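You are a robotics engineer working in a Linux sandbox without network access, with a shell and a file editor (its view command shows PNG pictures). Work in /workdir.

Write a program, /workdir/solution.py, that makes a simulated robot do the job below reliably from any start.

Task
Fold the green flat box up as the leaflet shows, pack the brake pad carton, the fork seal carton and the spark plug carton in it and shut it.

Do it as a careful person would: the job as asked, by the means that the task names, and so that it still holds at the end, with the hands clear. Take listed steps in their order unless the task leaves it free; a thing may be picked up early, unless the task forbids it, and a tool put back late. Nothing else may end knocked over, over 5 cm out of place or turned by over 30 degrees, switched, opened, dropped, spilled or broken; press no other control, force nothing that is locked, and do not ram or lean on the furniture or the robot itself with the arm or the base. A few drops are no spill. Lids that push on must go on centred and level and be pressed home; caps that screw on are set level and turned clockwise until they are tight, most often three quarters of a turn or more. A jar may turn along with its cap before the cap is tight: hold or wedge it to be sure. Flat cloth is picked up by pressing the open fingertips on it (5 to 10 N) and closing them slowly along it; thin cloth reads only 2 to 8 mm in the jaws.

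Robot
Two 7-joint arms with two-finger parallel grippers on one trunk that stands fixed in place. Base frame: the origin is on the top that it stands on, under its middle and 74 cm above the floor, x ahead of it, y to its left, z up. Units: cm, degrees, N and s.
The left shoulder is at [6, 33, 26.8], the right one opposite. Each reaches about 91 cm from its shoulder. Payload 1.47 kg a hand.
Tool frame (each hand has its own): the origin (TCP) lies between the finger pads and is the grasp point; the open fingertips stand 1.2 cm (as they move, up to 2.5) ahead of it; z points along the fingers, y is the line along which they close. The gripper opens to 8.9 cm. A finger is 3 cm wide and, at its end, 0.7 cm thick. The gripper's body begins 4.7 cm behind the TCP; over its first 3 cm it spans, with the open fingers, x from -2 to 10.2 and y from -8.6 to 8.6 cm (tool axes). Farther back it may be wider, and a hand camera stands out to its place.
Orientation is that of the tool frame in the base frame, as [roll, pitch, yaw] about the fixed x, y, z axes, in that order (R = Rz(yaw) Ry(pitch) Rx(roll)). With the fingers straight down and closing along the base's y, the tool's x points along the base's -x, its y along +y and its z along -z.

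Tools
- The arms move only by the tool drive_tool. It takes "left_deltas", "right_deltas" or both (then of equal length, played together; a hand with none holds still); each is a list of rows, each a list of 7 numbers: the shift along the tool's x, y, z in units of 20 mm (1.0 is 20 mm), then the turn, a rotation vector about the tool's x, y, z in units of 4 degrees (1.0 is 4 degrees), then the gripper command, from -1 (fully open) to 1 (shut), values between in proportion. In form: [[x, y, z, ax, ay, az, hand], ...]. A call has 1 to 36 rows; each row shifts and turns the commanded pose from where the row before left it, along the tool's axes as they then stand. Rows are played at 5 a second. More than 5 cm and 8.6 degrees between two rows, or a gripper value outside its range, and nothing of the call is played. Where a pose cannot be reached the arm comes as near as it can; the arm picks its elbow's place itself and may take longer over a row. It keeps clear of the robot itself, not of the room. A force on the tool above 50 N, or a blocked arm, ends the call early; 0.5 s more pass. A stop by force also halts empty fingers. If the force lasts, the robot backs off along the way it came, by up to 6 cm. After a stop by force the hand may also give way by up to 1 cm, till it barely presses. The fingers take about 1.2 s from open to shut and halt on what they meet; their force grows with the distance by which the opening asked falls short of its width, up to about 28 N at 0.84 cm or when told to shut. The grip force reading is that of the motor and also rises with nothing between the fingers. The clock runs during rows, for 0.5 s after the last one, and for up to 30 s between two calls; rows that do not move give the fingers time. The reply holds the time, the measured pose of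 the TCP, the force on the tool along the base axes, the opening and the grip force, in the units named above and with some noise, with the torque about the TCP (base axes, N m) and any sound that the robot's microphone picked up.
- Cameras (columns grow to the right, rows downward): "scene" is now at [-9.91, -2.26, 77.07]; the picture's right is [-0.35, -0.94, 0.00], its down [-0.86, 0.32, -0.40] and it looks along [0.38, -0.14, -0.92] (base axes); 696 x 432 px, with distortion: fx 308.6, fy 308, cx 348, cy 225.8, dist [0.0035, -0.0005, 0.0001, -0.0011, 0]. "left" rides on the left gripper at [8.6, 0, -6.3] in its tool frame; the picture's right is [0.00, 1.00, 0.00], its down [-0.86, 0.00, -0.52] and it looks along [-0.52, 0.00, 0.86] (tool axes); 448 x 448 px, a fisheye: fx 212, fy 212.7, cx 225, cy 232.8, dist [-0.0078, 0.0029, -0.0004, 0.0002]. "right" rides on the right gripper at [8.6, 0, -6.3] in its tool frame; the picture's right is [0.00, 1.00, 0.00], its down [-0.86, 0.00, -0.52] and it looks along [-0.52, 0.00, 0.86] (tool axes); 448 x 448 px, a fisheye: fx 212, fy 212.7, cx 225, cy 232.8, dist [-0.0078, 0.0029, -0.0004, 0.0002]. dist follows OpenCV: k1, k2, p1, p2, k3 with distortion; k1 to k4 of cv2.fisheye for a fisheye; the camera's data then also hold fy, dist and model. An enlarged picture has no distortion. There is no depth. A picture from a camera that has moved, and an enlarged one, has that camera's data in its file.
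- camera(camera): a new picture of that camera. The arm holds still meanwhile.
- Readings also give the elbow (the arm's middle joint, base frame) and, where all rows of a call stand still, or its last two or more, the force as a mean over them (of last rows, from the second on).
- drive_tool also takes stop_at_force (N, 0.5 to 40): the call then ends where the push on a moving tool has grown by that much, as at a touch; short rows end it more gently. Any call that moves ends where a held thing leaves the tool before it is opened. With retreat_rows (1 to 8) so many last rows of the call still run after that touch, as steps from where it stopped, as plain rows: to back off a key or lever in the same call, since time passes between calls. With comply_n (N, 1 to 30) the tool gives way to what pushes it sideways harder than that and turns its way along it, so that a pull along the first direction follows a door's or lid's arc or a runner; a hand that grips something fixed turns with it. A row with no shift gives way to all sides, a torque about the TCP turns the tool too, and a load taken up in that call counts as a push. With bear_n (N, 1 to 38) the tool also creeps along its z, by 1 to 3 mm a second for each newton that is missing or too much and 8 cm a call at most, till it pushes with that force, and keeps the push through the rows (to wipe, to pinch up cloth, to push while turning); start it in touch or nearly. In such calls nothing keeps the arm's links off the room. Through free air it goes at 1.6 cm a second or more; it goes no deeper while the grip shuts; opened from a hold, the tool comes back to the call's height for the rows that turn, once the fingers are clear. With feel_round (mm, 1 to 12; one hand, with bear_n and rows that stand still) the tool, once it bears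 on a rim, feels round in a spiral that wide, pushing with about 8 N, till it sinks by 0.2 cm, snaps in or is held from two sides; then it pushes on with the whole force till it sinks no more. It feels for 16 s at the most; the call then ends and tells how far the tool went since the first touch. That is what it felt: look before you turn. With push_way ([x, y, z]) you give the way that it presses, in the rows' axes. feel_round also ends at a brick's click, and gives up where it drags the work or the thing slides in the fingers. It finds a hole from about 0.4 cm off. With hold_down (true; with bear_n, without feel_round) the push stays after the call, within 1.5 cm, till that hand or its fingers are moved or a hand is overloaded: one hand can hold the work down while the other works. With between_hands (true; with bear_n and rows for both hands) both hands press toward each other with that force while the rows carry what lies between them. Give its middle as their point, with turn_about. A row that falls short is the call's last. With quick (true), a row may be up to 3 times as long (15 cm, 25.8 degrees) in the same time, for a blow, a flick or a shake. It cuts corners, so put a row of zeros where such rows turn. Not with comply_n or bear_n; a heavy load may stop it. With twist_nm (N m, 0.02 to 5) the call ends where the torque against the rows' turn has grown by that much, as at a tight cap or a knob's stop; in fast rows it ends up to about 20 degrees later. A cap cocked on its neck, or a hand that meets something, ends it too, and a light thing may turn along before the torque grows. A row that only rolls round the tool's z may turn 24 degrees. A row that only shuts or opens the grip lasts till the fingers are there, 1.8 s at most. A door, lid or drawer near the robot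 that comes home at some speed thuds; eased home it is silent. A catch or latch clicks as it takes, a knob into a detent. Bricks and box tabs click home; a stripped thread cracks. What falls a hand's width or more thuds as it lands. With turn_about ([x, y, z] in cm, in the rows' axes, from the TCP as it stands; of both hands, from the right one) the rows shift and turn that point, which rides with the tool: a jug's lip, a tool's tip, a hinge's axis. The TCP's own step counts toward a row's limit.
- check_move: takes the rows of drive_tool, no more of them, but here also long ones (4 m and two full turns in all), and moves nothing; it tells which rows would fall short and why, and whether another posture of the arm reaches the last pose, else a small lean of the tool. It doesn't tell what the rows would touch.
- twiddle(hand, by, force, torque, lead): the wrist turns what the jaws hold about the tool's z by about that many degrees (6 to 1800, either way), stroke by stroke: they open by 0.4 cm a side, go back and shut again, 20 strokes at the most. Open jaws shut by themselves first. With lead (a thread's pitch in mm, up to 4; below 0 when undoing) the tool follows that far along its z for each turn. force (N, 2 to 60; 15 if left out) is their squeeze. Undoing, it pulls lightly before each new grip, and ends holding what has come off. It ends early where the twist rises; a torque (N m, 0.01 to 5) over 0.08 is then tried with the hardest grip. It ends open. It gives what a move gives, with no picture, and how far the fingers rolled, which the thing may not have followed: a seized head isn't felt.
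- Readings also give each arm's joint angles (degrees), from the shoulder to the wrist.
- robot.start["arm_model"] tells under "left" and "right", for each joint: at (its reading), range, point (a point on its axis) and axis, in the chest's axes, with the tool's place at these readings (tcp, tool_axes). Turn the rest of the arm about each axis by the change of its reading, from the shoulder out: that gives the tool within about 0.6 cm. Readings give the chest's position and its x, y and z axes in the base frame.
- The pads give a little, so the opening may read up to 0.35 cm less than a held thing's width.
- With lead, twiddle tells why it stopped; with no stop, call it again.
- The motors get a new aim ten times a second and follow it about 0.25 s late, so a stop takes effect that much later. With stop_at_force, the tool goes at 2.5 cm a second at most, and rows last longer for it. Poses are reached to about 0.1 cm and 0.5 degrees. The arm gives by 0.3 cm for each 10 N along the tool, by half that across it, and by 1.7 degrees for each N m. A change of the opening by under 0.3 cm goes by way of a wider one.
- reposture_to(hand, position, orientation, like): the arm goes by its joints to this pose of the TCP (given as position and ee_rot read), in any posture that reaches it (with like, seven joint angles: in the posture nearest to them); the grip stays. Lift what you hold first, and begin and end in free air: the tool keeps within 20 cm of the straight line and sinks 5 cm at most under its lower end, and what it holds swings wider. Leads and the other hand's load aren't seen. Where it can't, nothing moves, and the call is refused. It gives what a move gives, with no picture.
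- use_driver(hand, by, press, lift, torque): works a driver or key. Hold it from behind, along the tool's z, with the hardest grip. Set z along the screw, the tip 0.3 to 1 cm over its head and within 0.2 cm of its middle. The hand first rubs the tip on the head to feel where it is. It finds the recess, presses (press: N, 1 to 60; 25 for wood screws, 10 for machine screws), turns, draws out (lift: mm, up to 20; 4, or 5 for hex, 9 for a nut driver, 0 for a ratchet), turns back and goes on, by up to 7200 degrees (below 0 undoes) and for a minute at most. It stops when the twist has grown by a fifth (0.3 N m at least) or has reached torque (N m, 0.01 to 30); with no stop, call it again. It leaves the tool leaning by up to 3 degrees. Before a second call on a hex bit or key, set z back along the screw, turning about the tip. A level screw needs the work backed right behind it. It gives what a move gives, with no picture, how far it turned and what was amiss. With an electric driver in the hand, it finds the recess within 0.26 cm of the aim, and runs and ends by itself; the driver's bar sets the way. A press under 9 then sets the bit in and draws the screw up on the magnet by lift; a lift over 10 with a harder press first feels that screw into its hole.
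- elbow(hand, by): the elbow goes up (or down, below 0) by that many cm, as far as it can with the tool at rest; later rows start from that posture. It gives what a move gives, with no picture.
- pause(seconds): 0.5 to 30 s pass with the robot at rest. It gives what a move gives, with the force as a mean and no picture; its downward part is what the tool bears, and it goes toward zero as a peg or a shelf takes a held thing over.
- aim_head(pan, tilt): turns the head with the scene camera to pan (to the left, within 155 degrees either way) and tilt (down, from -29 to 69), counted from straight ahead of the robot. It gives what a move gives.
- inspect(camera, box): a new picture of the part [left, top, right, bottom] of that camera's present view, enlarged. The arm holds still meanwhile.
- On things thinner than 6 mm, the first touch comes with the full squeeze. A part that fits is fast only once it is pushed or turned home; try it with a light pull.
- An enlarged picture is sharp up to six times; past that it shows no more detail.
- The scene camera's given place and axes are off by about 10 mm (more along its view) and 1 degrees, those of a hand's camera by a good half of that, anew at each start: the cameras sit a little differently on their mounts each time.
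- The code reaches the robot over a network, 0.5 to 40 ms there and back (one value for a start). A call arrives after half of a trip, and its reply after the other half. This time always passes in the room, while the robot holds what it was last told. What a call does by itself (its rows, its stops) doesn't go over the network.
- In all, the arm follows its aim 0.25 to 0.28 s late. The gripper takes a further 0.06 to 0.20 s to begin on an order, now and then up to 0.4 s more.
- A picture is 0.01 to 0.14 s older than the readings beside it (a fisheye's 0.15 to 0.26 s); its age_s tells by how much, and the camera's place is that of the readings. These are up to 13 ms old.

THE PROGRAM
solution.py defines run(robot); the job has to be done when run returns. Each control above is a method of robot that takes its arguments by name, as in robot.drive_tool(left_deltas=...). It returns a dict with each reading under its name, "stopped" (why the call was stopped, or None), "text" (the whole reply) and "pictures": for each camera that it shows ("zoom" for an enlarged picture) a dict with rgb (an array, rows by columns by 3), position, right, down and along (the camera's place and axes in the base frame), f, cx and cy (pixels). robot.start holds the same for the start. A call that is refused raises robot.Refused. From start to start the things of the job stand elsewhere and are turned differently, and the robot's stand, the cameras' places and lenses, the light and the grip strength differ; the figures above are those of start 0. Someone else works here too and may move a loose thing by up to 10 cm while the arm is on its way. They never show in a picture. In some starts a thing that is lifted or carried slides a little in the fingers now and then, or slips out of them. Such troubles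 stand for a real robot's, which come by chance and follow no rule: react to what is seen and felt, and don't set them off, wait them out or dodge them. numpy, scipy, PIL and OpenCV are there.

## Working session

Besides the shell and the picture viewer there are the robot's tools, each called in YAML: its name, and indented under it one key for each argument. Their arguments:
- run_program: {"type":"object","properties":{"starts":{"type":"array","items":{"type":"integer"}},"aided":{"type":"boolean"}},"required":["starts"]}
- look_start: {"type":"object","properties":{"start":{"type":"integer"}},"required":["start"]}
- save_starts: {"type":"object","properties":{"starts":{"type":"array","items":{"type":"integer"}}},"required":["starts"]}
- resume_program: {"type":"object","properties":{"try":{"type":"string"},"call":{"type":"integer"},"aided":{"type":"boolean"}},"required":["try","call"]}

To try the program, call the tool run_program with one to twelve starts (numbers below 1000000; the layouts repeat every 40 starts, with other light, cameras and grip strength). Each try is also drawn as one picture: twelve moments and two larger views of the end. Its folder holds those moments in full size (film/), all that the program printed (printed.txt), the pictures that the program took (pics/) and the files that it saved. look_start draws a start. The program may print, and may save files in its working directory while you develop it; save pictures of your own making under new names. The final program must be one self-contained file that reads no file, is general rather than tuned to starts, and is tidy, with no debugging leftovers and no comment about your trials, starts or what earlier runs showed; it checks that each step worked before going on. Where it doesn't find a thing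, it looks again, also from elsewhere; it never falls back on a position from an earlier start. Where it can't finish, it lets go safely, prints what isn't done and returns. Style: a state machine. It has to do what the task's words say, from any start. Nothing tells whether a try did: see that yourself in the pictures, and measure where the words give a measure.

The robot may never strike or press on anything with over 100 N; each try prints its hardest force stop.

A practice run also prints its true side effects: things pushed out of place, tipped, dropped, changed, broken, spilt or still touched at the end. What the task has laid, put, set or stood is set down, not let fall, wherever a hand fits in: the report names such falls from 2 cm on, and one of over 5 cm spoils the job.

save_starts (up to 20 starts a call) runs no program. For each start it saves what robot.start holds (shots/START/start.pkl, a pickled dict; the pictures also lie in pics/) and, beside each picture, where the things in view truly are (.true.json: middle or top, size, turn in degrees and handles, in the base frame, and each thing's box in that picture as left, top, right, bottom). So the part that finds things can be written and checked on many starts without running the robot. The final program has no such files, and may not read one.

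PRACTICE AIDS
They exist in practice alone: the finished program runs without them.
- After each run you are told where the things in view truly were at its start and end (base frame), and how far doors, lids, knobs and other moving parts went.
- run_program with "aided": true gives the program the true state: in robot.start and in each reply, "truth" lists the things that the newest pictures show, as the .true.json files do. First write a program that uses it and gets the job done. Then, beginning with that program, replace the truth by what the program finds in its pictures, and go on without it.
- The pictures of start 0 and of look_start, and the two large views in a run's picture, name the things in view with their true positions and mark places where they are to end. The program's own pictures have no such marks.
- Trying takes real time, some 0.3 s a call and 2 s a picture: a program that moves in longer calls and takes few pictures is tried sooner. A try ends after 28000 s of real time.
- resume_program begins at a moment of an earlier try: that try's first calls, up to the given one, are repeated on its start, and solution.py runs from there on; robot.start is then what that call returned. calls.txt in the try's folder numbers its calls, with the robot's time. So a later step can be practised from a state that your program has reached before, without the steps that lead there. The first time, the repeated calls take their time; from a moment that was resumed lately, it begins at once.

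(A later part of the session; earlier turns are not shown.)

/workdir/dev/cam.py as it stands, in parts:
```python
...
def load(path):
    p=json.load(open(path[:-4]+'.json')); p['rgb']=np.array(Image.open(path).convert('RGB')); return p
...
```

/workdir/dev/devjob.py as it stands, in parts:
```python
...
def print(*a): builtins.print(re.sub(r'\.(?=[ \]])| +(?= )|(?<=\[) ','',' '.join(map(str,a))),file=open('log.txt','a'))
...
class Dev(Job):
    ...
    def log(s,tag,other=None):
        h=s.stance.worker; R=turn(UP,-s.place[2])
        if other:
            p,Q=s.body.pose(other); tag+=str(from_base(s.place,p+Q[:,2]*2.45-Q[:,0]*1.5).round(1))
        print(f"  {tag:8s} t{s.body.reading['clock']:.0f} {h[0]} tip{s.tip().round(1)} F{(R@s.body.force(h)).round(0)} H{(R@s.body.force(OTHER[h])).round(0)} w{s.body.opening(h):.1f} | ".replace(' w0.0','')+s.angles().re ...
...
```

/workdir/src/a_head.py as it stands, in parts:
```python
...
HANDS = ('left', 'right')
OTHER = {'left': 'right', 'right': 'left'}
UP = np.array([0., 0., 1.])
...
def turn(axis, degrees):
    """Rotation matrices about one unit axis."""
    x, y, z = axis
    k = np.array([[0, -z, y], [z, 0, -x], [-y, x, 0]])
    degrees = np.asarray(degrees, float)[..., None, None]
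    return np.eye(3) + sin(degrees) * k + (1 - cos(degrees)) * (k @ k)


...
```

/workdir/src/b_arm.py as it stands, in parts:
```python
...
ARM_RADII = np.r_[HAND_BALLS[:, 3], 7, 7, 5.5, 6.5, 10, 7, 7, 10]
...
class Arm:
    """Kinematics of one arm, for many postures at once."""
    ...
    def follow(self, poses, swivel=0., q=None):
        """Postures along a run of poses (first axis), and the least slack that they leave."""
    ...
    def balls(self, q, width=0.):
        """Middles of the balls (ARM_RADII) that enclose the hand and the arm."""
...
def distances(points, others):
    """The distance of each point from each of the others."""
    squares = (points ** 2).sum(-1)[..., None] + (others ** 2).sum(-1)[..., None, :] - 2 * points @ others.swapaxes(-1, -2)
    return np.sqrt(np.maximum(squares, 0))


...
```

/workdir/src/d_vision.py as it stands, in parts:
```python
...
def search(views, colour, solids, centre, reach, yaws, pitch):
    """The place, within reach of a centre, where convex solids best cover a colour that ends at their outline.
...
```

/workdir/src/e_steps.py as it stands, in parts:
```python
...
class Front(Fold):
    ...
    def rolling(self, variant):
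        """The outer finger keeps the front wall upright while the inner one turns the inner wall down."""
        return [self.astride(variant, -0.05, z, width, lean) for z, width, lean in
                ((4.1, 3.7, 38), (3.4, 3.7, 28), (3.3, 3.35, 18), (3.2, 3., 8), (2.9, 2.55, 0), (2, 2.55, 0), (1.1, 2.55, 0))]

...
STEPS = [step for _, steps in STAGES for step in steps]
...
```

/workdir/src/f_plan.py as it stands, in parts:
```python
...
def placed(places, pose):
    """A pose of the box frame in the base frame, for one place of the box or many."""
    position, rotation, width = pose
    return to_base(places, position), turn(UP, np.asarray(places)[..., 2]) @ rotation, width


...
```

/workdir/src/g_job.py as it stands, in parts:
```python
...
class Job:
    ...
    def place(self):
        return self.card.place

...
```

View /workdir/view/a.png

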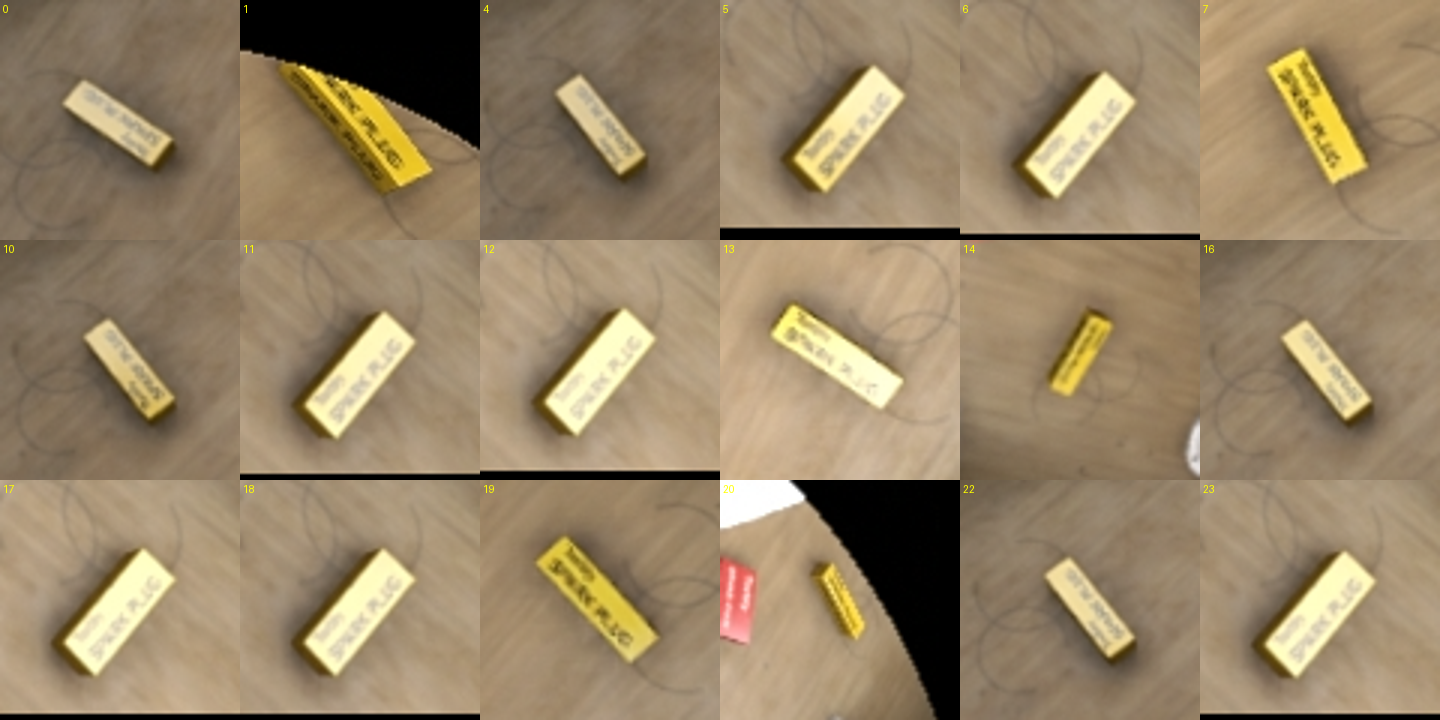

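```bash
cd /workdir; grep -HnE "^[a-z_]+: |LIMIT" runs/06[45]_*/log.txt | sed -e 's/; the commanded pose.*//' -e 's/(the readings are from after the stop)//' -e 's/the force on the tool passed its limit//' -e 's#runs/##' -e 's#/log.txt##' | cut -c1-170
```

```text
064_start12:83:check: the left back ear stands at only 1 degrees
064_start12:178:check: the wall top stands at only 55 degrees
064_start12:274:LIMIT 856 2902.1407537460327
064_start15:136:fold: stopped in row 1 (right hand):  at 50 N 
064_start2:19:clear_way: the spark plug carton is not where it was
064_start2:41:clear_way: the spark plug carton is not where it was
064_start2:69:clear_way: the spark plug carton is not where it was
064_start2:92:clear_way: the spark plug carton is not where it was
064_start2:124:clear_way: the spark plug carton is not where it was
064_start2:147:clear_way: the spark plug carton is not where it was
064_start2:174:clear_way: the spark plug carton is not where it was
064_start2:201:clear_way: the spark plug carton is not where it was
064_start2:223:clear_way: the spark plug carton is not where it was
064_start2:246:clear_way: the spark plug carton is not where it was
064_start2:269:clear_way: the spark plug carton is not where it was
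064_start2:292:clear_way: the spark plug carton is not where it was
064_start2:315:clear_way: the spark plug carton is not where it was
064_start2:338:clear_way: the spark plug carton is not where it was
064_start2:354:LIMIT 815 2900.6960940361023
064_start23:64:check: the left front ear stands at only 55 degrees
064_start23:183:check: the wall top stands at only 55 degrees
064_start23:203:check: the wall top stands at only 55 degrees
064_start23:223:check: the wall top stands at only 55 degrees
064_start23:252:check: the wall top stands at only 55 degrees
064_start23:278:check: the wall top stands at only 55 degrees
064_start23:299:check: the inner wall stands at only 45 degrees
064_start23:343:LIMIT 898 2901.1508507728577
064_start3:26:clear_way: the brake pad carton is not where it was
064_start3:252:fold: stopped in row 10 (right hand):  at 65 N 
064_start3:288:LIMIT 847 2906.7951085567474
064_start7:76:check: the right front ear stands at only 55 degrees
064_start7:220:pack: the right arm was stopped on its way: stopped (right hand): the held thing left the tool
064_start8:166:check: the wall top stands at only 55 degrees
064_start9:145:fold: stopped in row 1 (left hand):  at 50 N 
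064_start9:178:fold: stopped in row 1 (left hand):  at 50 N 
064_start9:282:LIMIT 810 2902.053944826126
065_start11:17:survey: the box and the three cartons are not all to be seen
065_start12:250:fold: the lid did not go down
065_start12:261:fold: the lid did not go down
065_start16:48:fold: stopped in row 2 (right hand):  at 50 N 
065_start2:227:fold: the lid did not go down
065_start2:238:fold: the lid did not go down
065_start2:247:fold: the lid did not go down
065_start23:141:fold: stopped in row 1 (right hand):  at 50 N  (hand on the other arm)
065_start23:162:fold: stopped in row 1 (left hand):  at 50 N 
065_start23:164:recover: stopped in row 4 (left hand):  at 69 N  (hand on the other arm)
065_start23:198:fold: the right arm was stopped on its way: stopped (right hand): the held thing left the tool
065_start23:232:fold: the right arm was stopped on its way: stopped (right hand): the held thing left the tool
065_start23:269:slide: the box is not where it was
065_start23:303:fold: the right arm was stopped on its way: stopped (right hand): the held thing left the tool
065_start23:340:slide: the box is not where it was
065_start23:377:slide: the box is not where it was
065_start23:395:LIMIT 879 3542.029933691025
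065_start24:26:clear_way: the brake pad carton does not lie where it was set down
065_start24:245:fold: the lid did not go down
065_start24:256:fold: the lid did not go down
065_start24:265:fold: the lid did not go down
065_start24:272:slide: stopped in row 7 (right hand): the force on the tool changed by as much as was asked
065_start24:281:fold: the lid did not go down
065_start24:288:slide: stopped in row 7 (right hand): the force on the tool changed by as much as was asked
065_start24:295:slide: stopped in row 7 (right hand): the force on the tool changed by as much as was asked
065_start24:302:slide: stopped in row 7 (right hand): the force on the tool changed by as much as was asked
065_start24:311:slide: stopped in row 7 (right hand): the force on the tool changed by as much as was asked
065_start24:318:slide: stopped in row 7 (left hand): the force on the tool changed by as much as was asked
065_start24:327:fold: the lid did not go down
065_start24:336:slide: stopped in row 6 (right hand): the force on the tool changed by as much as was asked
065_start24:344:slide: stopped in row 6 (right hand): the force on the tool changed by as much as was asked
065_start24:351:slide: stopped in row 7 (left hand): the force on the tool changed by as much as was asked
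065_start33:13:clear_way: the right arm was stopped on its way: stopped (right hand): the held thing left the tool
065_start33:35:clear_way: the right arm was stopped on its way: stopped (right hand): the held thing left the tool
065_start33:57:clear_way: stopped in row 3 (right hand): the held thing left the tool
065_start33:198:fold: the tabs of the front wall did not click
065_start33:256:fold: the tabs of the front wall did not click
065_start33:310:fold: the tabs of the front wall did not click
065_start33:360:fold: the tabs of the front wall did not click
065_start33:412:fold: the tabs of the front wall did not click
065_start33:460:fold: the tabs of the front wall did not click
065_start33:509:fold: the tabs of the front wall did not click
065_start33:510:LIMIT 1096 3502.8835875988007
065_start49:26:clear_way: the brake pad carton does not lie where it was set down
065_start49:160:fold: stopped in row 3 (left hand):  at 50 N 
065_start49:260:fold: stopped in row 3 (right hand):  at 50 N 
```

```bash
cd /workdir; grep -vE "^ (fit|carton|STOP)" runs/065_start33/log.txt | sed -n '/== fold front wall/,$p' | head -75 | cut -c1-170
```

```text
t729 r1654 #458 == fold front wall [36.1 -37.8 -24.5] 
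 edge t767 r tip[ 0.1 -18.8 0.1] F[ 0 -11 2] H[0 3 18] | d[-0.1 0.1] LBE=111 LS=92
 prised t775 r tip[ 0 -15.8 4.7] F[-2 -6 4] H[-1 2 17] | d[-0 0.2] IW=14 WT=47
 first t778 r tip[ 0.1 -20 4.7] F[-1 0 -1] H[-0 3 18] | d[-0 0.2] IW=-1 WT=18
 edge t783 r tip[-0.2 -19.3 0.1] F[-2 -8 4] H[0 2 16] | d[-0 0.2] 
 prised t791 r tip[-0.2 -15 4.6] F[0 -4 0] H[0 3 16] | d[-0 0.2] FW=9 IW=11 WT=64
 set t796 r tip[-0.2 -20 0.6] F[0 -1 0] H[1 1 18] | d[-0 0.2] FW=-0 IW=1 LBE=113 WT=29
 felt 160 4.2 t806 r tip[0.1 -5.3 6 ] F[2 0 4] H[2 2 16] | d[-0 0.2] FW=73 IW=12 LFE=89 LS=90 RFE=88 RS=85 WT=82
 shut t807 r tip[0.1 -5.3 4.9] F[-8 4 20] H[3 -0 15] | d[-0 0.2] IW=21 RS=90 WT=89
 released t810 r tip[0 -9.8 11.4] F[1 -1 -0] H[3 -1 15] | d[-0 0.2] FW=38 IW=6 LFE=86 RFE=82 RS=85 WT=48
 up t814 r tip[-0.1 -4.9 6.9] F[0 -3 -2] H[3 0 16] w8.6 | d[-0.1 0.3] FW=86 LFE=89 RFE=89 RS=83
 roll t816 r tip[-0 -7.1 5.6] F[0 -5 3] H[3 0 15] w5.6 | d[-0.1 0.3] FW=71 IW=11 RFE=86 WT=64
 left False 0 t819 r tip[-0.2 -7.1 12.2] F[-1 -0 -1] H[2 -1 15] w7.1 | d[-0.1 0.3] FW=42 IW=7 LFE=87 RFE=82 WT=48
 gauge True FW 44/42 WT 55/48 IW 1/7
 up t830 r tip[0 -5 6.9] F[-0 -3 -2] H[-0 3 17] w8.5 | d[0.1 0 ] FW=88 LFE=90 RFE=93 RS=81
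 roll t831 r tip[0 -7.2 5.8] F[-4 -5 8] H[-0 4 17] w5.6 | d[0.1 0 ] FW=74 IW=11 RFE=86 WT=61
 left False 0 t835 r tip[-0 -7.2 15.4] F[0 0 0] H[1 3 16] w7.1 | d[0.1 0 ] FW=45 IW=7 LFE=88 RFE=82 WT=48
 gauge True FW 44/45 WT 55/48 IW 1/7
 up t844 r tip[0.1 -4.8 6.9] F[-1 -7 -3] H[-2 6 18] w8.6 | d[0.2 -0.1] FW=90 LFE=90 RFE=97
 roll t846 r tip[0.2 -7 5.8] F[-4 -7 10] H[-1 5 18] w5.6 | d[0.2 -0.1] FW=75 IW=11 RFE=86 WT=60
 left False 0 t850 r tip[0 -6.9 15.5] F[0 -0 0] H[-1 4 18] w7.1 | d[0.2 -0.1] FW=47 IW=7 LFE=88 RFE=82 WT=48
 gauge True FW 52/47 WT 55/48 IW 1/7
 up t859 r tip[0.1 -4.8 6.9] F[0 -2 -3] H[-1 5 17] w8.6 | d[0.2 0.2] FW=88 LFE=90 RFE=93
 roll t860 r tip[0.1 -6.9 5.6] F[0 -5 -0] H[-0 4 18] w5.6 | d[0.2 0.2] FW=73 IW=10 RFE=86 WT=54
 left False 0 t864 r tip[-0.2 -6.9 15.5] F[0 -0 -0] H[-0 3 18] w7.1 | d[0.2 0.2] FW=47 IW=7 RFE=82 RS=80 WT=48
 gauge True FW 52/47 WT 55/48 IW 1/7
 up t872 r tip[-0 -5 6.8] F[-0 -2 -2] H[-0 2 17] w8.6 | d[0.1 0.2] FW=85 RFE=90
 roll t873 r tip[0 -7.1 5.5] F[-2 -5 3] H[0 3 18] w5.7 | d[0.1 0.2] FW=71 IW=12 RFE=85 WT=64
 left False 0 t877 r tip[0 -7.1 15.5] F[0 -0 0] H[-0 4 17] w7.1 | d[0.1 0.2] FW=48 IW=6 LBE=94 LFE=84 LS=87 RFE=82 WT=48
 gauge True FW 52/48 WT 55/48 IW 1/6
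 up t886 r tip[-0.1 -4.8 7 ] F[1 -4 -2] H[-0 2 16] w8.5 | d[0.1 0.2] FW=88 LFE=90 RFE=94
 roll t887 r tip[-0 -7.1 5.7] F[-5 -6 8] H[-0 3 18] w5.6 | d[0.1 0.2] FW=73 IW=11 LFE=87 RFE=86 WT=62
 left False 0 t891 r tip[-0.1 -7 15.7] F[-1 -0 -0] H[-1 3 17] w7.1 | d[0.1 0.2] FW=48 IW=6 LFE=82 LS=84 RFE=82 WT=48
 gauge True FW 52/48 WT 55/48 IW 1/6
fold: the tabs of the front wall did not click
 gauge True FW 52/48 WT 55/48 IW 1/6
t910 r1948 #582 == fold front wall [35.1 -37 -23.4] 
 up t946 r tip[0 -4.8 6.9] F[0 -4 -2] H[1 1 18] w8.6 | d[-0 -0.2] t1 FW=90 LBE=111 LFE=90 LS=92 RFE=96 WT=46
 roll t947 r tip[0.2 -7 5.6] F[1 -5 2] H[-0 0 17] w5.7 | d[0 0.3] FW=72 IW=11 LBE=114 RFE=86 WT=62
 left False 0 t951 r tip[-0 -7 15.8] F[-1 1 1] H[1 -1 15] w7.2 | d[0 0.3] FW=49 IW=6 RFE=82 WT=48
 gauge True FW 52/49 WT 55/48 IW 1/6
 up t962 r tip[0.1 -5 6.8] F[-1 -5 -2] H[1 1 17] w8.6 | d[0.1 -0.1] FW=89 LBE=117 RFE=95 WT=46
 roll t963 r tip[0.1 -7.2 5.7] F[-4 -6 10] H[0 2 19] w5.7 | d[0.1 -0.1] FW=74 IW=11 RFE=86 WT=60
 left False 0 t967 r tip[0 -6.9 15.8] F[0 0 0] H[2 2 18] w7.1 | d[0.1 -0.1] FW=50 IW=7 RFE=82 WT=48
 gauge True FW 52/50 WT 55/48 IW 1/7
 up t977 r tip[0 -4.9 7 ] F[-0 -6 -1] H[1 4 18] w8.6 | d[0.1 -0.1] FW=90 RFE=97 WT=46
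 roll t979 r tip[0.1 -7 5.9] F[-3 -6 11] H[-1 3 18] w5.6 | d[0.1 -0.1] FW=76 IW=10 RFE=86 WT=58
 left False 0 t982 r tip[-0.1 -7.1 15.6] F[0 0 -1] H[1 3 18] w7.1 | d[0.1 -0.1] FW=50 IW=7 RFE=82 WT=48
 gauge True FW 52/50 WT 55/48 IW 1/7
 up t992 r tip[-0.1 -5 6.8] F[-1 -6 -2] H[0 4 16] w8.6 | d[0.1 -0 ] FW=89 RFE=95
 roll t993 r tip[-0 -7.2 5.5] F[-2 -5 4] H[0 2 18] w5.7 | d[0.1 -0 ] FW=73 IW=11 LBE=119 RFE=86 WT=61
 left False 0 t997 r tip[0 -7.2 15.8] F[-0 1 -0] H[0 2 17] w7.2 | d[0.1 -0 ] FW=50 IW=6 RFE=82 WT=48
 gauge True FW 52/50 WT 55/48 IW 1/6
 up t1007 r tip[-0 -5 7.1] F[2 -4 -4] H[-1 5 16] w8.6 | d[0.1 -0.1] FW=90 RFE=96 WT=46
 roll t1008 r tip[0 -7.1 5.9] F[-4 -5 9] H[-2 6 16] w5.5 | d[0.1 -0.1] FW=76 IW=10 RFE=86 WT=59
 left False 0 t1012 r tip[0.1 -7.1 15.8] F[-0 1 1] H[-1 4 18] w7.0 | d[0.1 -0.1] FW=51 IW=6 RFE=82 WT=48
 gauge True FW 52/51 WT 55/48 IW 1/6
 up t1021 r tip[0 -5 6.9] F[-1 -5 -3] H[-0 4 16] w8.5 | d[0.1 -0.1] FW=90 RFE=96
 roll t1022 r tip[0.1 -7.3 5.8] F[-4 -6 12] H[-0 3 17] w5.6 | d[0.1 -0.1] FW=74 IW=11 RFE=86 WT=61
 left False 0 t1026 r tip[-0 -7.1 15.5] F[0 0 0] H[1 2 17] w7.0 | d[0.1 -0.1] FW=51 IW=6 RFE=82 WT=48
 gauge True FW 52/51 WT 55/48 IW 1/6
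fold: the tabs of the front wall did not click
 gauge True FW 52/50 WT 55/48 IW 1/6
t1046 r2199 #676 == slide front wall [34.5 -36.1 -22.5] [33 -28.7 -4.5]
t1076 r2233 #689 == fold front wall [33.2 -28.6 -4.8] 
 up t1100 r tip[0.1 -4.8 6.9] F[1 -2 -1] H[-2 5 17] w8.5 | d[0.2 0.1] FW=90 LBE=94 LFE=92 LS=85 RFE=93 RS=84
 roll t1101 r tip[0.1 -7 5.8] F[-3 -7 10] H[-2 5 17] w5.6 | d[0.2 0.1] FW=76 IW=10 LFE=88 RFE=87 WT=59
 left False 0 t1105 r tip[-0 -6.8 16 ] F[1 0 -1] H[-1 5 16] w7.1 | d[0.2 -0 ] FW=51 IW=7 LFE=83 RFE=82 WT=48
 gauge True FW 52/51 WT 55/48 IW 1/7
 up t1112 r tip[0.1 -4.9 7 ] F[-0 -3 -2] H[-1 4 16] w8.6 | d[0.1 0 ] FW=89 LFE=92 LS=83 RFE=93 RS=82 WT=46
 roll t1114 r tip[0 -7.1 5.9] F[-3 -5 8] H[-2 3 16] w5.6 | d[0.1 0 ] FW=75 IW=11 LFE=87 RFE=87 WT=60
 left False 0 t1118 r tip[-0.2 -7 15.9] F[0 0 1] H[-2 3 16] w7.1 | d[0.1 0 ] FW=51 IW=6 LFE=82 RFE=82 WT=48
 gauge True FW 52/51 WT 55/48 IW 1/6
 up t1126 r tip[0.1 -4.9 7 ] F[-2 -3 -1] H[-1 4 16] w8.6 | d[0.1 0 ] FW=89 LFE=94 RFE=94
 roll t1128 r tip[0.1 -7.1 5.6] F[-3 -6 5] H[-2 3 16] w5.7 | d[0.1 0 ] FW=73 IW=11 LFE=86 RFE=86 WT=60
```

```bash
cd /workdir; for s in 12 2 24; do echo == $s; grep -vE "^ (fit|carton)" runs/065_start$s/log.txt | sed -n '/== fold lid \[/,$p' | grep -v STOP | head -48 | cut -c1-150; done
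```

```text
== 12
t1040 r2200 #723 == fold lid [36.7 28.5 175.5] 
 pinched t1063 r tip[-9.1 20.6 1.7] F[-1 -1 3] H[0 1 17] w0.3 | d[0.1 -0.2] LLW=90
 wall t1069 r tip[-9.2 15.8 10.3] F[-2 2 -2] H[-1 0 16] w0.3 | d[0.1 -0.2] L=-4
 let go t1074 r tip[-9 15.4 17.2] F[0 1 -1] H[-0 -1 16] w3.2 | d[0.1 -0.2] BW=14 L=-1
 on wall[-0.1 -7.3 5.4] t1080 r tip[-9 15.4 17.2] F[-0 0 -0] H[4 -1 13] w3.2 | d[0.1 -0.2] 
 raised t1089 r tip[0.1 11.8 17.4] F[-0 -0 1] H[1 -2 12] | d[0.1 -0.2] BW=76 L=10
 135 t1095 r tip[0.2 5 9.8] F[-1 2 2] H[1 -3 11] | d[0.1 -0.2] BW=91 L=40
 157 t1099 r tip[0.2 6 6.5] F[-0 -0 4] H[0 -0 0] | d[0.1 -0.2] L=62
 on wall[-0 -6.9 5.3] t1103 r tip[0.2 6.1 6.5] F[1 2 5] H[5 0 13] | d[0.1 -0.2] L=60 LF=92
 tucked t1103 r tip[0.2 6.1 6.5] F[1 2 5] H[5 0 13] | d[0.1 -0.2] 
 159 t1105 r tip[-0 4.7 7.1] F[-1 8 6] H[3 -3 10] | d[-0.1 -0.4] LBE=98 LF=94 RBE=98
 162 t1106 r tip[0 3.4 7.1] F[-1 3 4] H[3 -3 11] | d[-0.1 -0.4] L=67 LF=102
 165 t1107 r tip[0 2.7 6.8] F[-1 3 4] H[2 -4 11] | d[-0.1 -0.4] L=71 LF=106
 168 t1108 r tip[0.2 2 6.7] F[-2 2 4] H[3 -3 10] | d[-0.1 -0.4] L=73
 171 t1108 r tip[0.1 2 6.6] F[0 3 5] H[2 -4 11] | d[-0.1 -0.4] 
 173 t1109 r tip[0.1 1.9 6.5] F[0 5 8] H[2 -3 10] | d[-0.1 -0.4] L=75 LF=108
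 entered t1109 r tip[0.1 1.9 6.5] F[0 5 8] H[2 -3 10] | d[-0.1 -0.4] 
 alone t1111 r tip[0.1 1.9 6.3] F[-0 1 4] H[0 0 0] | d[-0.1 -0.4] LBE=95 L=78 LF=97 RBE=96
 pressed t1120 r tip[0.1 -1.3 5.1] F[0 3 9] H[-0 -0 0] | d[-0 -0.9] LBE=93 LS=90 L=93 LF=87 RS=90
 left t1129 r tip[-0 -1.2 13.6] F[-0 0 -0] H[0 -0 -0] | d[-0 -0.9] BW=88
fold: the lid did not go down
 gauge True BW 89/88 L 89/94 LF 80/85
t1140 r2435 #796 == fold lid [36.9 29.2 175.8] 
 pressed t1192 r tip[-0 -1.6 5.1] F[2 1 10] H[0 -0 0] | d[0.1 -0.2] 
 left t1200 r tip[-0 -1.5 13.8] F[1 -0 -0] H[1 -0 1] | d[0.1 -0.2] 
fold: the lid did not go down
 gauge True BW 89/88 L 89/94 LF 80/85
t1211 r2581 #834 == fold lid [37 29.3 175.9] 
 pressed t1264 r tip[-0.1 -1.3 5.1] F[2 2 10] H[-0 -0 0] | d[0.1 -0.2] BW=90
 left t1272 r tip[0 -0.9 13.7] F[-1 0 -1] H[-0 -0 -1] | d[0.1 -0.2] BW=88
 gauge True BW 89/88 L 89/94 LF 80/85
t1273 r2671 #862 == finish lid [36.9 29.3 175.8] 
== 2
t984 r2050 #663 == fold lid [32.9 -26.4 -4.6] 
 pinched t1010 l tip[9.2 20.5 1.5] F[-1 -1 1] H[-1 -0 21] w0.3 | d[0.1 -0.2] RLW=90
 wall t1016 l tip[9.3 15.7 10.1] F[1 3 -3] H[-1 0 19] w0.3 | d[0.1 -0.3] BW=51 L=-7
 let go t1021 l tip[9.1 15.4 17 ] F[1 -0 -0] H[-1 -0 19] w3.2 | d[0.1 -0.3] BW=16 L=-1
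 on wall[0.1 -7.1 5.5] t1027 l tip[9.2 15.4 17 ] F[0 0 -0] H[-6 -0 13] w3.2 | d[0.1 -0.3] 
 raised t1035 l tip[-0 11.6 17.2] F[1 2 -0] H[-3 -2 10] | d[0.1 -0.3] BW=76 L=10
 135 t1041 l tip[0.1 4.8 9.7] F[-0 0 2] H[-1 -2 10] | d[0.1 -0.3] BW=90 LBE=90 L=42
 157 t1046 l tip[-0 5.7 6.5] F[-1 -1 4] H[-0 -0 0] | d[0.1 -0.3] L=64
 on wall[0 -6.9 5.2] t1050 l tip[0 5.7 6.6] F[-1 2 6] H[-7 -4 14] | d[0.1 -0.3] L=62 LF=96
 tucked t1050 l tip[0 5.7 6.6] F[-1 2 6] H[-7 -4 14] | d[0.1 -0.3] 
 159 t1051 l tip[0.3 4.5 6.9] F[0 9 6] H[-1 -5 11] | d[0.3 -0.3] LBE=100 LF=100 RBE=100
 162 t1052 l tip[0.2 3.2 7 ] F[1 5 4] H[-1 -3 11] | d[0.3 -0.3] L=68 LF=106
 165 t1053 l tip[0.1 2.6 6.7] F[2 4 4] H[-1 -4 11] | d[0.3 -0.3] L=72 LF=109
 168 t1054 l tip[0.1 1.9 6.6] F[0 4 4] H[-1 -4 10] | d[0.3 -0.3] L=74
 171 t1055 l tip[0.1 1.8 6.5] F[-1 4 7] H[-2 -5 10] | d[0.3 -0.3] 
 173 t1056 l tip[0.1 1.8 6.5] F[-1 6 8] H[-0 -6 10] | d[0.3 -0.3] L=76
 entered t1056 l tip[0.1 1.8 6.5] F[-1 6 8] H[-0 -6 10] | d[0.3 -0.3] 
 alone t1057 l tip[0.1 1.7 6.2] F[0 2 3] H[0 0 -1] | d[0.3 -0.4] LBE=96 L=80 LF=96 RBE=96
 pressed t1067 l tip[0.1 -1.5 5.1] F[-2 2 9] H[0 0 -1] | d[0.3 -0.4] BW=88 LBE=92 L=94 LF=86
 left t1076 l tip[-0 -1.3 13.5] F[-1 0 0] H[0 -0 0] | d[0.3 -0.4] 
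fold: the lid did not go down
 gauge True BW 89/88 L 89/94 LF 80/85
t1086 r2272 #735 == fold lid [33.3 -26.8 -4.6] 
 pressed t1139 l tip[-0 -1.4 5.1] F[-2 3 9] H[1 -0 0] | d[0.1 -0.2] LS=90 RBE=93
 left t1147 l tip[-0.1 -1.3 13.6] F[0 -0 0] H[0 0 0] | d[0.1 -0.2] 
fold: the lid did not go down
 gauge True BW 89/88 L 89/94 LF 80/85
t1159 r2390 #773 == fold lid [33.3 -26.9 -4.6] 
 pressed t1202 l tip[0 -1.4 5.1] F[-1 2 7] H[0 -1 1] | d[0.1 -0.2] 
 left t1211 l tip[0.1 -1.3 13.7] F[0 0 0] H[-0 -0 -1] | d[0.1 -0.2] 
fold: the lid did not go down
 gauge True BW 89/88 L 89/95 LF 80/85
t1222 r2517 #810 == fold lid [33.4 -26.8 -4.6] 
 pressed t1269 l tip[-0 -1.7 5.1] F[-2 1 11] H[1 0 0] | d[0.1 -0.2] BW=90 L=92 LF=88
 left t1277 l tip[-0 -1.4 13.7] F[-0 -0 -0] H[-1 -2 -0] | d[0.1 -0.2] BW=88 L=95 LF=85
 gauge True BW 89/88 L 89/95 LF 80/85
t1278 r2609 #838 == finish lid [33.3 -26.9 -4.6] 
== 24
t989 r1975 #662 == fold lid [35.5 -28.3 -3.4] 
 pinched t1014 l tip[9.3 20.5 1.4] F[4 0 0] H[0 -0 16] w0.3 | d[0.2 0.2] RLW=91
 wall t1020 l tip[9.2 15.8 10 ] F[3 4 -4] H[0 -1 17] w0.3 | d[0.2 0.2] BW=52 L=-9
 let go t1024 l tip[9.1 15.4 16.8] F[-1 0 -1] H[0 -1 17] w3.2 | d[0.2 0.1] BW=16 L=-1
 on wall[0.1 -7 5.4] t1031 l tip[9.1 15.5 16.9] F[0 -1 0] H[-5 0 15] w3.2 | d[0.1 0.1] 
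 raised t1040 l tip[-0 11.6 17.2] F[-0 -0 0] H[-4 -0 15] | d[0.2 0.2] BW=77 L=10
 135 t1046 l tip[-0.1 4.8 9.5] F[-1 1 2] H[-3 -1 13] | d[0.2 0.2] BW=91 L=45
 157 t1050 l tip[0 5.7 6.4] F[-0 0 4] H[0 -0 0] | d[0.2 0.2] L=66
 on wall[-0.1 -6.8 5.2] t1056 l tip[0.1 5.7 6.5] F[-1 1 5] H[-6 -3 14] | d[0.3 0.1] LF=95
 tucked t1056 l tip[0.1 5.7 6.5] F[-1 1 5] H[-6 -3 14] | d[0.3 0.1] 
 159 t1057 l tip[0.4 4.4 6.9] F[0 9 7] H[-3 -4 12] | d[0.4 0.1] LBE=95 LF=98 RBE=95
 162 t1058 l tip[0.3 3.2 6.9] F[2 5 4] H[-3 -3 11] | d[0.4 -0 ] L=70 LF=102
 165 t1059 l tip[0.2 2.5 6.7] F[1 4 3] H[-2 -4 11] | d[0.4 -0 ] L=74 LF=104
 168 t1060 l tip[0.1 2 6.6] F[-0 5 5] H[-3 -4 12] | d[0.4 -0 ] L=75
 171 t1061 l tip[0.2 1.9 6.4] F[-1 6 8] H[-3 -5 12] | d[0.4 -0 ] L=77
 173 t1062 l tip[0.2 1.9 6.3] F[-2 7 9] H[-4 -5 12] | d[0.4 -0 ] 
 entered t1062 l tip[0.2 1.9 6.3] F[-2 7 9] H[-4 -5 12] | d[0.4 -0 ] 
 alone t1064 l tip[0.1 1.8 6 ] F[2 1 3] H[-0 0 -1] | d[0.4 -0 ] L=83 LF=95
 pressed t1073 l tip[-0 -1.5 5.1] F[-2 2 9] H[-0 0 -0] | d[0.4 -0 ] BW=89 LBE=91 L=94 LF=86 RBE=91
 left t1082 l tip[0.1 -1.4 13.6] F[-0 -0 -1] H[-1 0 -0] | d[0.4 -0 ] 
fold: the lid did not go down
 gauge True BW 89/88 L 89/95 LF 80/85
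t1092 r2181 #737 == fold lid [35.8 -28.4 -3 ] 
 pressed t1146 l tip[0.2 -1.4 5.1] F[-1 1 7] H[-1 -0 1] | d[-0 0.1] 
 left t1154 l tip[0.1 -1.2 13.7] F[1 -0 0] H[-1 -0 -0] | d[-0 0.1] 
fold: the lid did not go down
 gauge True BW 89/88 L 89/95 LF 80/85
t1166 r2295 #775 == fold lid [35.8 -28.4 -3.1] 
 pressed t1214 l tip[0 -1.4 5.1] F[-1 1 9] H[-0 -0 -0] | d[-0 0.1] 
 left t1224 l tip[-0 -1.4 13.6] F[0 -1 1] H[-0 0 -0] | d[-0 0.1] 
fold: the lid did not go down
 gauge True BW 89/88 L 89/95 LF 80/85
t1235 r2420 #813 == slide lid [35.8 -28.4 -3.1] [35.8 -16 -3.2]
slide: stopped in row 7 (right hand): the force on the tool changed by as much as was asked; the commanded pose now lies on the row's line, as far alo
 gauge True BW 89/88 L 89/95 LF 80/85
t1278 r2502 #833 == fold lid [35.8 -28.4 -3.1] 
 pressed t1327 l tip[0 -1.4 5.1] F[-3 3 9] H[0 0 1] | d[-0 0.1] 
 left t1335 l tip[-0 -1.4 13.7] F[1 -1 1] H[-0 0 -0] | d[-0 0.1] 
fold: the lid did not go down
 gauge True BW 89/88 L 89/95 LF 80/85
t1346 r2619 #871 == slide lid [35.8 -28.5 -3.1] [35.8 -4 -3.2]
slide: stopped in row 7 (right hand): the force on the tool changed by as much as was asked; the commanded pose now lies on the row's line, as far alo
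 gauge True BW 89/88 L 89/95 LF 80/85
t1389 r2696 #891 == slide lid [35.8 -28.4 -3.1] [35.8 8 -3.2]
slide: stopped in row 7 (right hand): the force on the tool changed by as much as was asked; the commanded pose now lies on the row's line, as far alo
 gauge True BW 89/88 L 89/95 LF 80/85
t1433 r2773 #910 == slide lid [35.8 -28.5 -3.1] [29.8 2 -3.2]
slide: stopped in row 7 (right hand): the force on the tool changed by as much as was asked; the commanded pose now lies on the row's line, as far alo
```

```bash
cd /workdir; for a in 064_start15:136 064_start9:145 064_start9:178 065_start49:160 065_start49:260 065_start16:48 064_start3:252; do f=${a%:*}; n=${a#*:}; echo "== $a"; head -$n runs/$f/log.txt | grep "==" | tail -1;  sed -n $((n-4)),$((n+2))p runs/$f/log.txt | cut -c1-150; done; head -c 1500 runs/065_start23/calls.txt; grep -n "" runs/065_start23/calls.txt | sed -n 405,420p | cut -c1-250
```

```text
== 064_start15:136
t529 r1455 #330 == fold front wall [35.3 20.3 177.8] 
 roll t642 l tip[-0.1 -6.9 3.2] F[-1 -3 1] H[-1 4 20] w2.6 | d[-0 0.1] IW=59 LFE=91 LS=88 RFE=91 WT=78
 roll t643 l tip[-0.1 -6.9 2.5] F[0 -1 4] H[-0 3 18] w2.6 | d[-0 0.1] RS=89 WT=85
 roll t643 l tip[-0.1 -6.9 1.5] F[-1 -2 4] H[1 5 20] w2.6 | d[-0 0.1] IW=63 WT=90
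 STOP row 1 (right hand): the force on the tool passed its limit at 50 N (the re
fold: stopped in row 1 (right hand): the force on the tool passed its limit at 50 N (the readings are from after the stop); the commanded pose is now 
 gauge True FW 57/52 WT 55/56 IW 45/42
 fit#83 n6 q0.94 err[0.1 0 ] -0.6
== 064_start9:145
t546 r1554 #356 == fold front wall [37.2 -2.6 8.4] 
 roll t663 r tip[0.2 -6.8 3 ] F[1 0 1] H[2 1 16] w2.6 | d[0.1 0.3] IW=52 LFE=90 LS=89 RFE=90 WT=88
 roll t664 r tip[0.1 -6.9 2.1] F[-0 2 2] H[1 1 17] w2.6 | d[0.1 0.3] IW=62 RS=89
 roll t665 r tip[0.1 -6.8 1.2] F[0 0 2] H[0 2 17] w2.6 | d[0.1 0.3] WT=95
 STOP row 1 (left hand): the force on the tool passed its limit at 50 N (the rea
fold: stopped in row 1 (left hand): the force on the tool passed its limit at 50 N (the readings are from after the stop); the commanded pose is now t
 gauge True FW 9/52 WT 90/55 IW 90/36
 fit#84 n6 q0.75 err[0.1 0.1] -0.3
== 064_start9:178
t754 r1967 #488 == fold front wall [31 -18 -2.2] 
 roll t784 r tip[-0 -7 3.1] F[ 1 -14 8] H[-1 4 18] w2.2 | d[0.2 0.1] IW=64 RS=88 WT=82
 roll t786 r tip[0 -6.8 2.2] F[0 -3 5] H[0 5 18] w2.7 | d[0.2 0.1] IW=56 LS=89 WT=90
 roll t786 r tip[-0 -6.8 1.3] F[1 -3 4] H[0 4 17] w2.7 | d[0.2 0.1] IW=58 LFE=90 RFE=90 WT=95
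 STOP row 1 (left hand): the force on the tool passed its limit at 50 N (the rea
fold: stopped in row 1 (left hand): the force on the tool passed its limit at 50 N (the readings are from after the stop); the commanded pose is now t
 gauge True FW 33/52 WT 90/55 IW 90/39
 fit#102 n6 q0.75 err[0.1 -0.5] 1.1
== 065_start49:160
t527 r1327 #342 == fold front wall [40.6 0.6 18 ] 
 roll t675 r tip[0.3 -8.1 1.8] F[-3 -21 17] H[1 13 22] w2.8 | d[0.1 -1.2] 
 pinched t679 r tip[0.3 -9 1.5] F[-1 -19 9] H[1 11 22] w1.0 | d[0.1 -1.2] 
 dragged t680 r tip[0.3 -9 1.5] F[-3 -19 17] H[1 10 22] w1.0 | d[0.1 -1.2] WT=72
 STOP row 3 (left hand): the force on the tool passed its limit at 50 N (the rea
fold: stopped in row 3 (left hand): the force on the tool passed its limit at 50 N (the readings are from after the stop); the commanded pose is now t
 fit#92 n6 q0.96 err[-0.2 -0.1] 0.5
 gauge True FW 90/90 WT 90/80 IW 90/100
== 065_start49:260
t1061 r2123 #737 == fold lid [40.6 -14.7 7.5] 
 157 t1124 l tip[0 5.7 6.6] F[0 0 3] H[-0 0 0] | d[0.1 -0.2] L=62
 on wall[-0 -6.9 5.2] t1128 l tip[0.1 5.8 6.7] F[0 2 6] H[-7 -4 12] | d[0.1 -0.2] L=60 LF=91
 tucked t1128 l tip[0.1 5.8 6.7] F[0 2 6] H[-7 -4 12] | d[0.1 -0.2] 
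 STOP row 3 (right hand): the force on the tool passed its limit at 50 N (the re
fold: stopped in row 3 (right hand): the force on the tool passed its limit at 50 N (the readings are from after the stop); the commanded pose is now 
 fit#144 n6 q0.51 err[-0.1 -0.1] -0.3
 fit#144 n6 q0.12 [39.2 -16.1 -43 ] err[0.3 2.1] -51.0
== 065_start16:48
t260 r800 #157 == fold right side [25.8 -8.6 -18.3] 
 fit#34 n2 q0.89 err[-0 0] -0.2
 fit#36 n2 q0.93 err[-0 0.1] -0.3
 edge t295 l tip[15 0.1 0.1] F[11 -1 2] H[-5 -1 17] | d[-0 0.1] 
 STOP row 2 (right hand): the force on the tool passed its limit at 50 N (the re
fold: stopped in row 2 (right hand): the force on the tool passed its limit at 50 N (the readings are from after the stop); the commanded pose is now 
 fit#42 n6 q0.95 err[-0 0.1] 0.4
 gauge True RS 1/0
== 064_start3:252
t1024 r2363 #725 == fold lid [ 35.1 -24 -119.4] 
 let go t1063 r tip[9.1 15.4 17 ] F[0 1 0] H[-0 0 17] w3.2 | d[-0.1 -0.2] BW=4 LBE=81 L=7
 on wall[0 -6.9 5.6] t1070 r tip[9.1 15.5 17 ] F[0 -1 0] H[-4 -3 12] w3.2 | d[-0.3 -0.4] 
 raised t1078 r tip[-0.1 11.5 17.2] F[-1 1 1] H[-3 -3 13] | d[-0.3 -0.4] BW=23 L=73
 STOP row 10 (right hand): the force on the tool passed its limit at 65 N (the r
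fold: stopped in row 10 (right hand): the force on the tool passed its limit at 65 N (the readings are from after the stop); the commanded pose is now
 gauge False BW 0/17 L 0/90 LF 59/61
 fit#136 n6 q0.41 err[-0 -0.2] 0.1
1 1.1 s pause
2 1.1 s camera
3 1.2 s camera
4 1.2 s camera
5 3.2 s aim_head
6 4.2 s pause
7 4.2 s camera
8 6.3 s aim_head
9 7.3 s pause
10 7.3 s camera
11 9.4 s aim_head
12 10.4 s pause
13 10.4 s camera
14 41.4 s reposture_to
15 47.9 s reposture_to
16 50.2 s reposture_to
17 51.2 s pause
18 51.2 s camera
19 52.3 s drive_tool
20 54.1 s drive_tool
21 55.1 s pause
22 55.1 s camera
23 57.0 s drive_tool
24 59.7 s drive_tool
25 61.2 s pause
26 62.3 s drive_tool
27 64.1 s reposture_to
28 65.6 s pause
29 66.3 s drive_tool
30 67.3 s pause
31 67.4 s camera
32 68.4 s drive_tool
33 70.6 s drive_tool
34 72.8 s drive_tool
35 74.7 s drive_tool
36 75.8 s drive_tool
37 76.8 s pause
38 76.8 s camera
39 81.1 s reposture_to
40 86.2 s reposture_to
41 87.2 s pause
42 87.2 s camera
43 88.5 s drive_tool
44 90.1 s drive_tool
45 91.1 s pause
46 91.1 s camera
47 93.1 s drive_tool
48 95.3 s drive_tool
49 96.8 s pause
50 97.9 s drive_tool
51 102.5 s reposture_to
52 104.1 s pause
53 104.8 s drive_tool
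54 105.8 s pause
55 105.8 s camera
56 107.0 s drive_tool
57 109.1 s drive_tool
58 111.3 s drive_tool
59 113.1 s drive_tool
60 114.2 s drive_tool
61 115.2 s pause
62 115.2 s camera
63 119.9 s reposture_to
64 120.9 s pause
65 120.9 s camera
66 122.3 s drive_tool
67 123.8 s drive_tool
68 124.8 s pause
69 124.8 s camera
70 126.8 s drive_tool
71 129.5 s drive_tool
72 131.1 s pause
73 132.3 s drive_tool
74 134.3 s reposture_to
75 135.9 s pause
76 136.7 s drive_tool
77 137.7 s pause
78 137.8 s camera
79 139.1 s driv405:405 621.3 s drive_tool
406:406 622.6 s drive_tool
407:407 623.6 s drive_tool
408:408 624.5 s drive_tool
409:409 625.5 s drive_tool
410:410 626.6 s drive_tool
411:411 627.4 s drive_tool
412:412 628.6 s drive_tool
413:413 629.6 s drive_tool
414:414 630.3 s drive_tool
415:415 631.2 s drive_tool
416:416 632.7 s drive_tool
417:417 633.7 s pause
418:418 633.7 s camera
419:419 633.7 s camera
420:420 633.8 s camera
```

```bash
cd /workdir; export OMP_NUM_THREADS=1; cat > /tmp/z2.py <<'E'
import sys,pickle,glob
exec(''.join(open(f'/workdir/src/{n}.py').read() for n in('a_head','b_arm','c_body','d_vision','e_steps','f_plan','g_job')))
np.set_printoptions(precision=1,suppress=True,linewidth=200)
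F=STEPS[6]
def go(run,k):
    d=pickle.load(open(f'/workdir/runs/{run}/shot{k:03d}.pkl','rb')); r=d['reading']; arms={h:Arm(d['model'],h) for h in HANDS}
    holder=min(HANDS,key=lambda h:r[h+'_position'][2]); w=OTHER[holder]; place=d['place']
    if r[holder+'_position'][2]>4: return
    R=turn(UP,-place[2])@Rotation.from_euler('xyz',r[w+'_ee_rot'],degrees=True).as_matrix()
    Rh=turn(UP,-place[2])@Rotation.from_euler('xyz',r[holder+'_ee_rot'],degrees=True).as_matrix()
    v=max((90,-90),key=lambda v:np.trace(F.rolling(v)[-1][1].T@R))
    hb=arms[holder].balls(np.array(r[holder+'_joint angles']),0.)
    poses=[placed(place,p) for p in F.rolling(v)]; q,_=arms[w].follow(poses,q=np.array(r[w+'_joint angles']))
    out=[]
    for qq,p in zip(q,poses):
        b=arms[w].balls(qq,p[2]); D=distances(b,hb)-ARM_RADII[:,None]-ARM_RADII; i,j=np.unravel_index(D.argmin(),D.shape); out.append(f'{D.min():.1f}({i},{j})')
    print(run,k,w,v,'holder back',-Rh[:,2].round(2),'cam',Rh[:,0].round(1),' '.join(out[3:]))
    return True
for run in sorted(glob.glob('/workdir/runs/06[45]_*')):
    run=run.split('/')[-1]; L=open(f'/workdir/runs/{run}/log.txt').read().split('\n'); seen=0; last=''
    for i,l in enumerate(L):
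        if '==' in l: seen=0
        if l.startswith(' left ') and ('False' in l or 'True' in l) and not seen:
            m=re.search(r'fit#(\d+)',' '.join(L[i+1:i+3]))
            if m and run!='065_start33' : go(run,int(m[1])-1); seen=1
go('065_start23',79)
E
python /tmp/z2.py
```

```text
064_start0 65 right -90 holder back [-0.4  0.2  0.9] cam [0.5 0.9 0. ] 3.0(6,6) 1.6(6,6) 1.4(6,6) 1.3(6,6)
064_start12 105 left 90 holder back [-0.   0.4  0.9] cam [-1. -0. -0.] 2.8(7,7) 1.5(7,7) 1.2(7,7) 1.1(7,7)
064_start12 127 left 90 holder back [-0.   0.4  0.9] cam [-1.  0. -0.] 3.0(7,7) 1.6(7,7) 1.4(7,7) 1.3(7,7)
064_start15 76 left -90 holder back [0.  0.4 0.9] cam [ 1.  0. -0.] 2.7(6,6) 1.4(6,6) 1.1(6,6) 1.0(6,6)
064_start15 88 left -90 holder back [0.  0.4 0.9] cam [ 1. -0. -0.] 2.9(6,6) 1.6(6,6) 1.3(6,6) 1.2(6,6)
064_start23 81 right 90 holder back [-0.4  0.3  0.9] cam [-0.6 -0.8 -0. ] 3.2(7,7) 1.9(7,7) 1.6(7,7) 1.5(7,7)
064_start23 99 right 90 holder back [-0.4  0.3  0.9] cam [-0.6 -0.8 -0. ] 3.6(7,7) 2.3(7,7) 2.0(7,7) 1.9(7,7)
064_start23 113 right 90 holder back [-0.4  0.3  0.9] cam [-0.6 -0.8 -0. ] 3.5(7,7) 2.2(7,7) 2.0(7,7) 1.9(7,7)
064_start23 129 right 90 holder back [-0.   0.4  0.9] cam [-1.  0. -0.] 2.8(7,7) 1.4(7,7) 1.2(7,7) 1.1(7,7)
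064_start23 152 right 90 holder back [-0.   0.4  0.9] cam [-1. -0. -0.] 3.0(7,7) 1.6(7,7) 1.4(7,7) 1.3(7,7)
064_start23 175 right 90 holder back [-0.   0.4  0.9] cam [-1. -0. -0.] 3.0(7,7) 1.6(7,7) 1.4(7,7) 1.3(7,7)
064_start23 191 right 90 holder back [0.  0.4 0.9] cam [ 1.  0. -0.] 2.8(7,6) 1.4(7,6) 1.2(7,6) 1.0(7,6)
064_start27 68 left -90 holder back [0.  0.4 0.9] cam [-1. -0.  0.] 2.9(6,7) 1.5(6,7) 1.3(6,7) 1.2(6,7)
064_start3 86 right 90 holder back [-0.3  0.3  0.9] cam [-0.7 -0.7  0. ] 3.5(7,7) 2.1(7,7) 1.9(7,7) 1.8(7,7)
064_start7 80 right 90 holder back [-0.   0.4  0.9] cam [-1.  0. -0.] 2.7(7,7) 1.3(7,7) 1.1(7,7) 1.0(7,7)
064_start8 71 right 90 holder back [-0.4  0.3  0.9] cam [-0.5 -0.8 -0. ] 3.3(7,7) 2.0(7,7) 1.7(7,7) 1.6(7,7)
064_start8 98 right 90 holder back [-0.4  0.3  0.9] cam [-0.6 -0.8 -0. ] 3.4(7,7) 2.1(7,7) 1.9(7,7) 1.8(7,7)
064_start9 77 right 90 holder back [-0.   0.4  0.9] cam [1. 0. 0.] 2.9(7,6) 1.5(7,6) 1.3(7,6) 1.2(7,6)
064_start9 107 right 90 holder back [-0.   0.4  0.9] cam [-1. -0. -0.] 3.2(7,7) 1.8(7,7) 1.6(7,7) 1.5(7,7)
065_start12 82 left -90 holder back [0.  0.4 0.9] cam [ 1. -0. -0.] 2.9(6,6) 1.5(6,6) 1.3(6,6) 1.2(6,6)
065_start16 85 right 90 holder back [-0.   0.4  0.9] cam [-1. -0. -0.] 2.7(7,7) 1.3(7,7) 1.1(7,7) 1.0(7,7)
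065_start2 77 right 90 holder back [-0.4  0.3  0.9] cam [0.5 0.8 0. ] 3.1(7,6) 1.7(7,6) 1.5(7,6) 1.4(7,6)
065_start23 67 right 90 holder back [-0.4  0.3  0.9] cam [-0.6 -0.8 -0. ] 1.6(7,7) 0.2(7,7) -0.1(7,7) -0.3(7,7)
065_start24 86 right 90 holder back [0.  0.4 0.9] cam [-1.  0.  0.] 2.8(7,7) 1.5(7,7) 1.2(7,7) 1.1(7,7)
065_start25 65 right 90 holder back [-0.3  0.4  0.9] cam [-0.7 -0.7  0. ] 3.5(7,7) 2.1(7,7) 1.9(7,7) 1.7(7,7)
065_start3 78 right 90 holder back [-0.3  0.3  0.9] cam [-0.7 -0.7 -0. ] 1.6(7,7) 0.2(7,7) -0.1(7,7) -0.3(7,7)
065_start49 83 right 90 holder back [-0.   0.4  0.9] cam [1. 0. 0.] 2.9(7,6) 1.5(7,6) 1.3(7,6) 1.2(7,6)
065_start49 97 right 90 holder back [-0.   0.4  0.9] cam [1. 0. 0.] 3.0(7,6) 1.6(7,6) 1.4(7,6) 1.3(7,6)
065_start23 79 right 90 holder back [-0.4  0.3  0.9] cam [-0.6 -0.8 -0. ] 2.0(7,7) 0.7(7,7) 0.4(7,7) 0.2(7,7)
```

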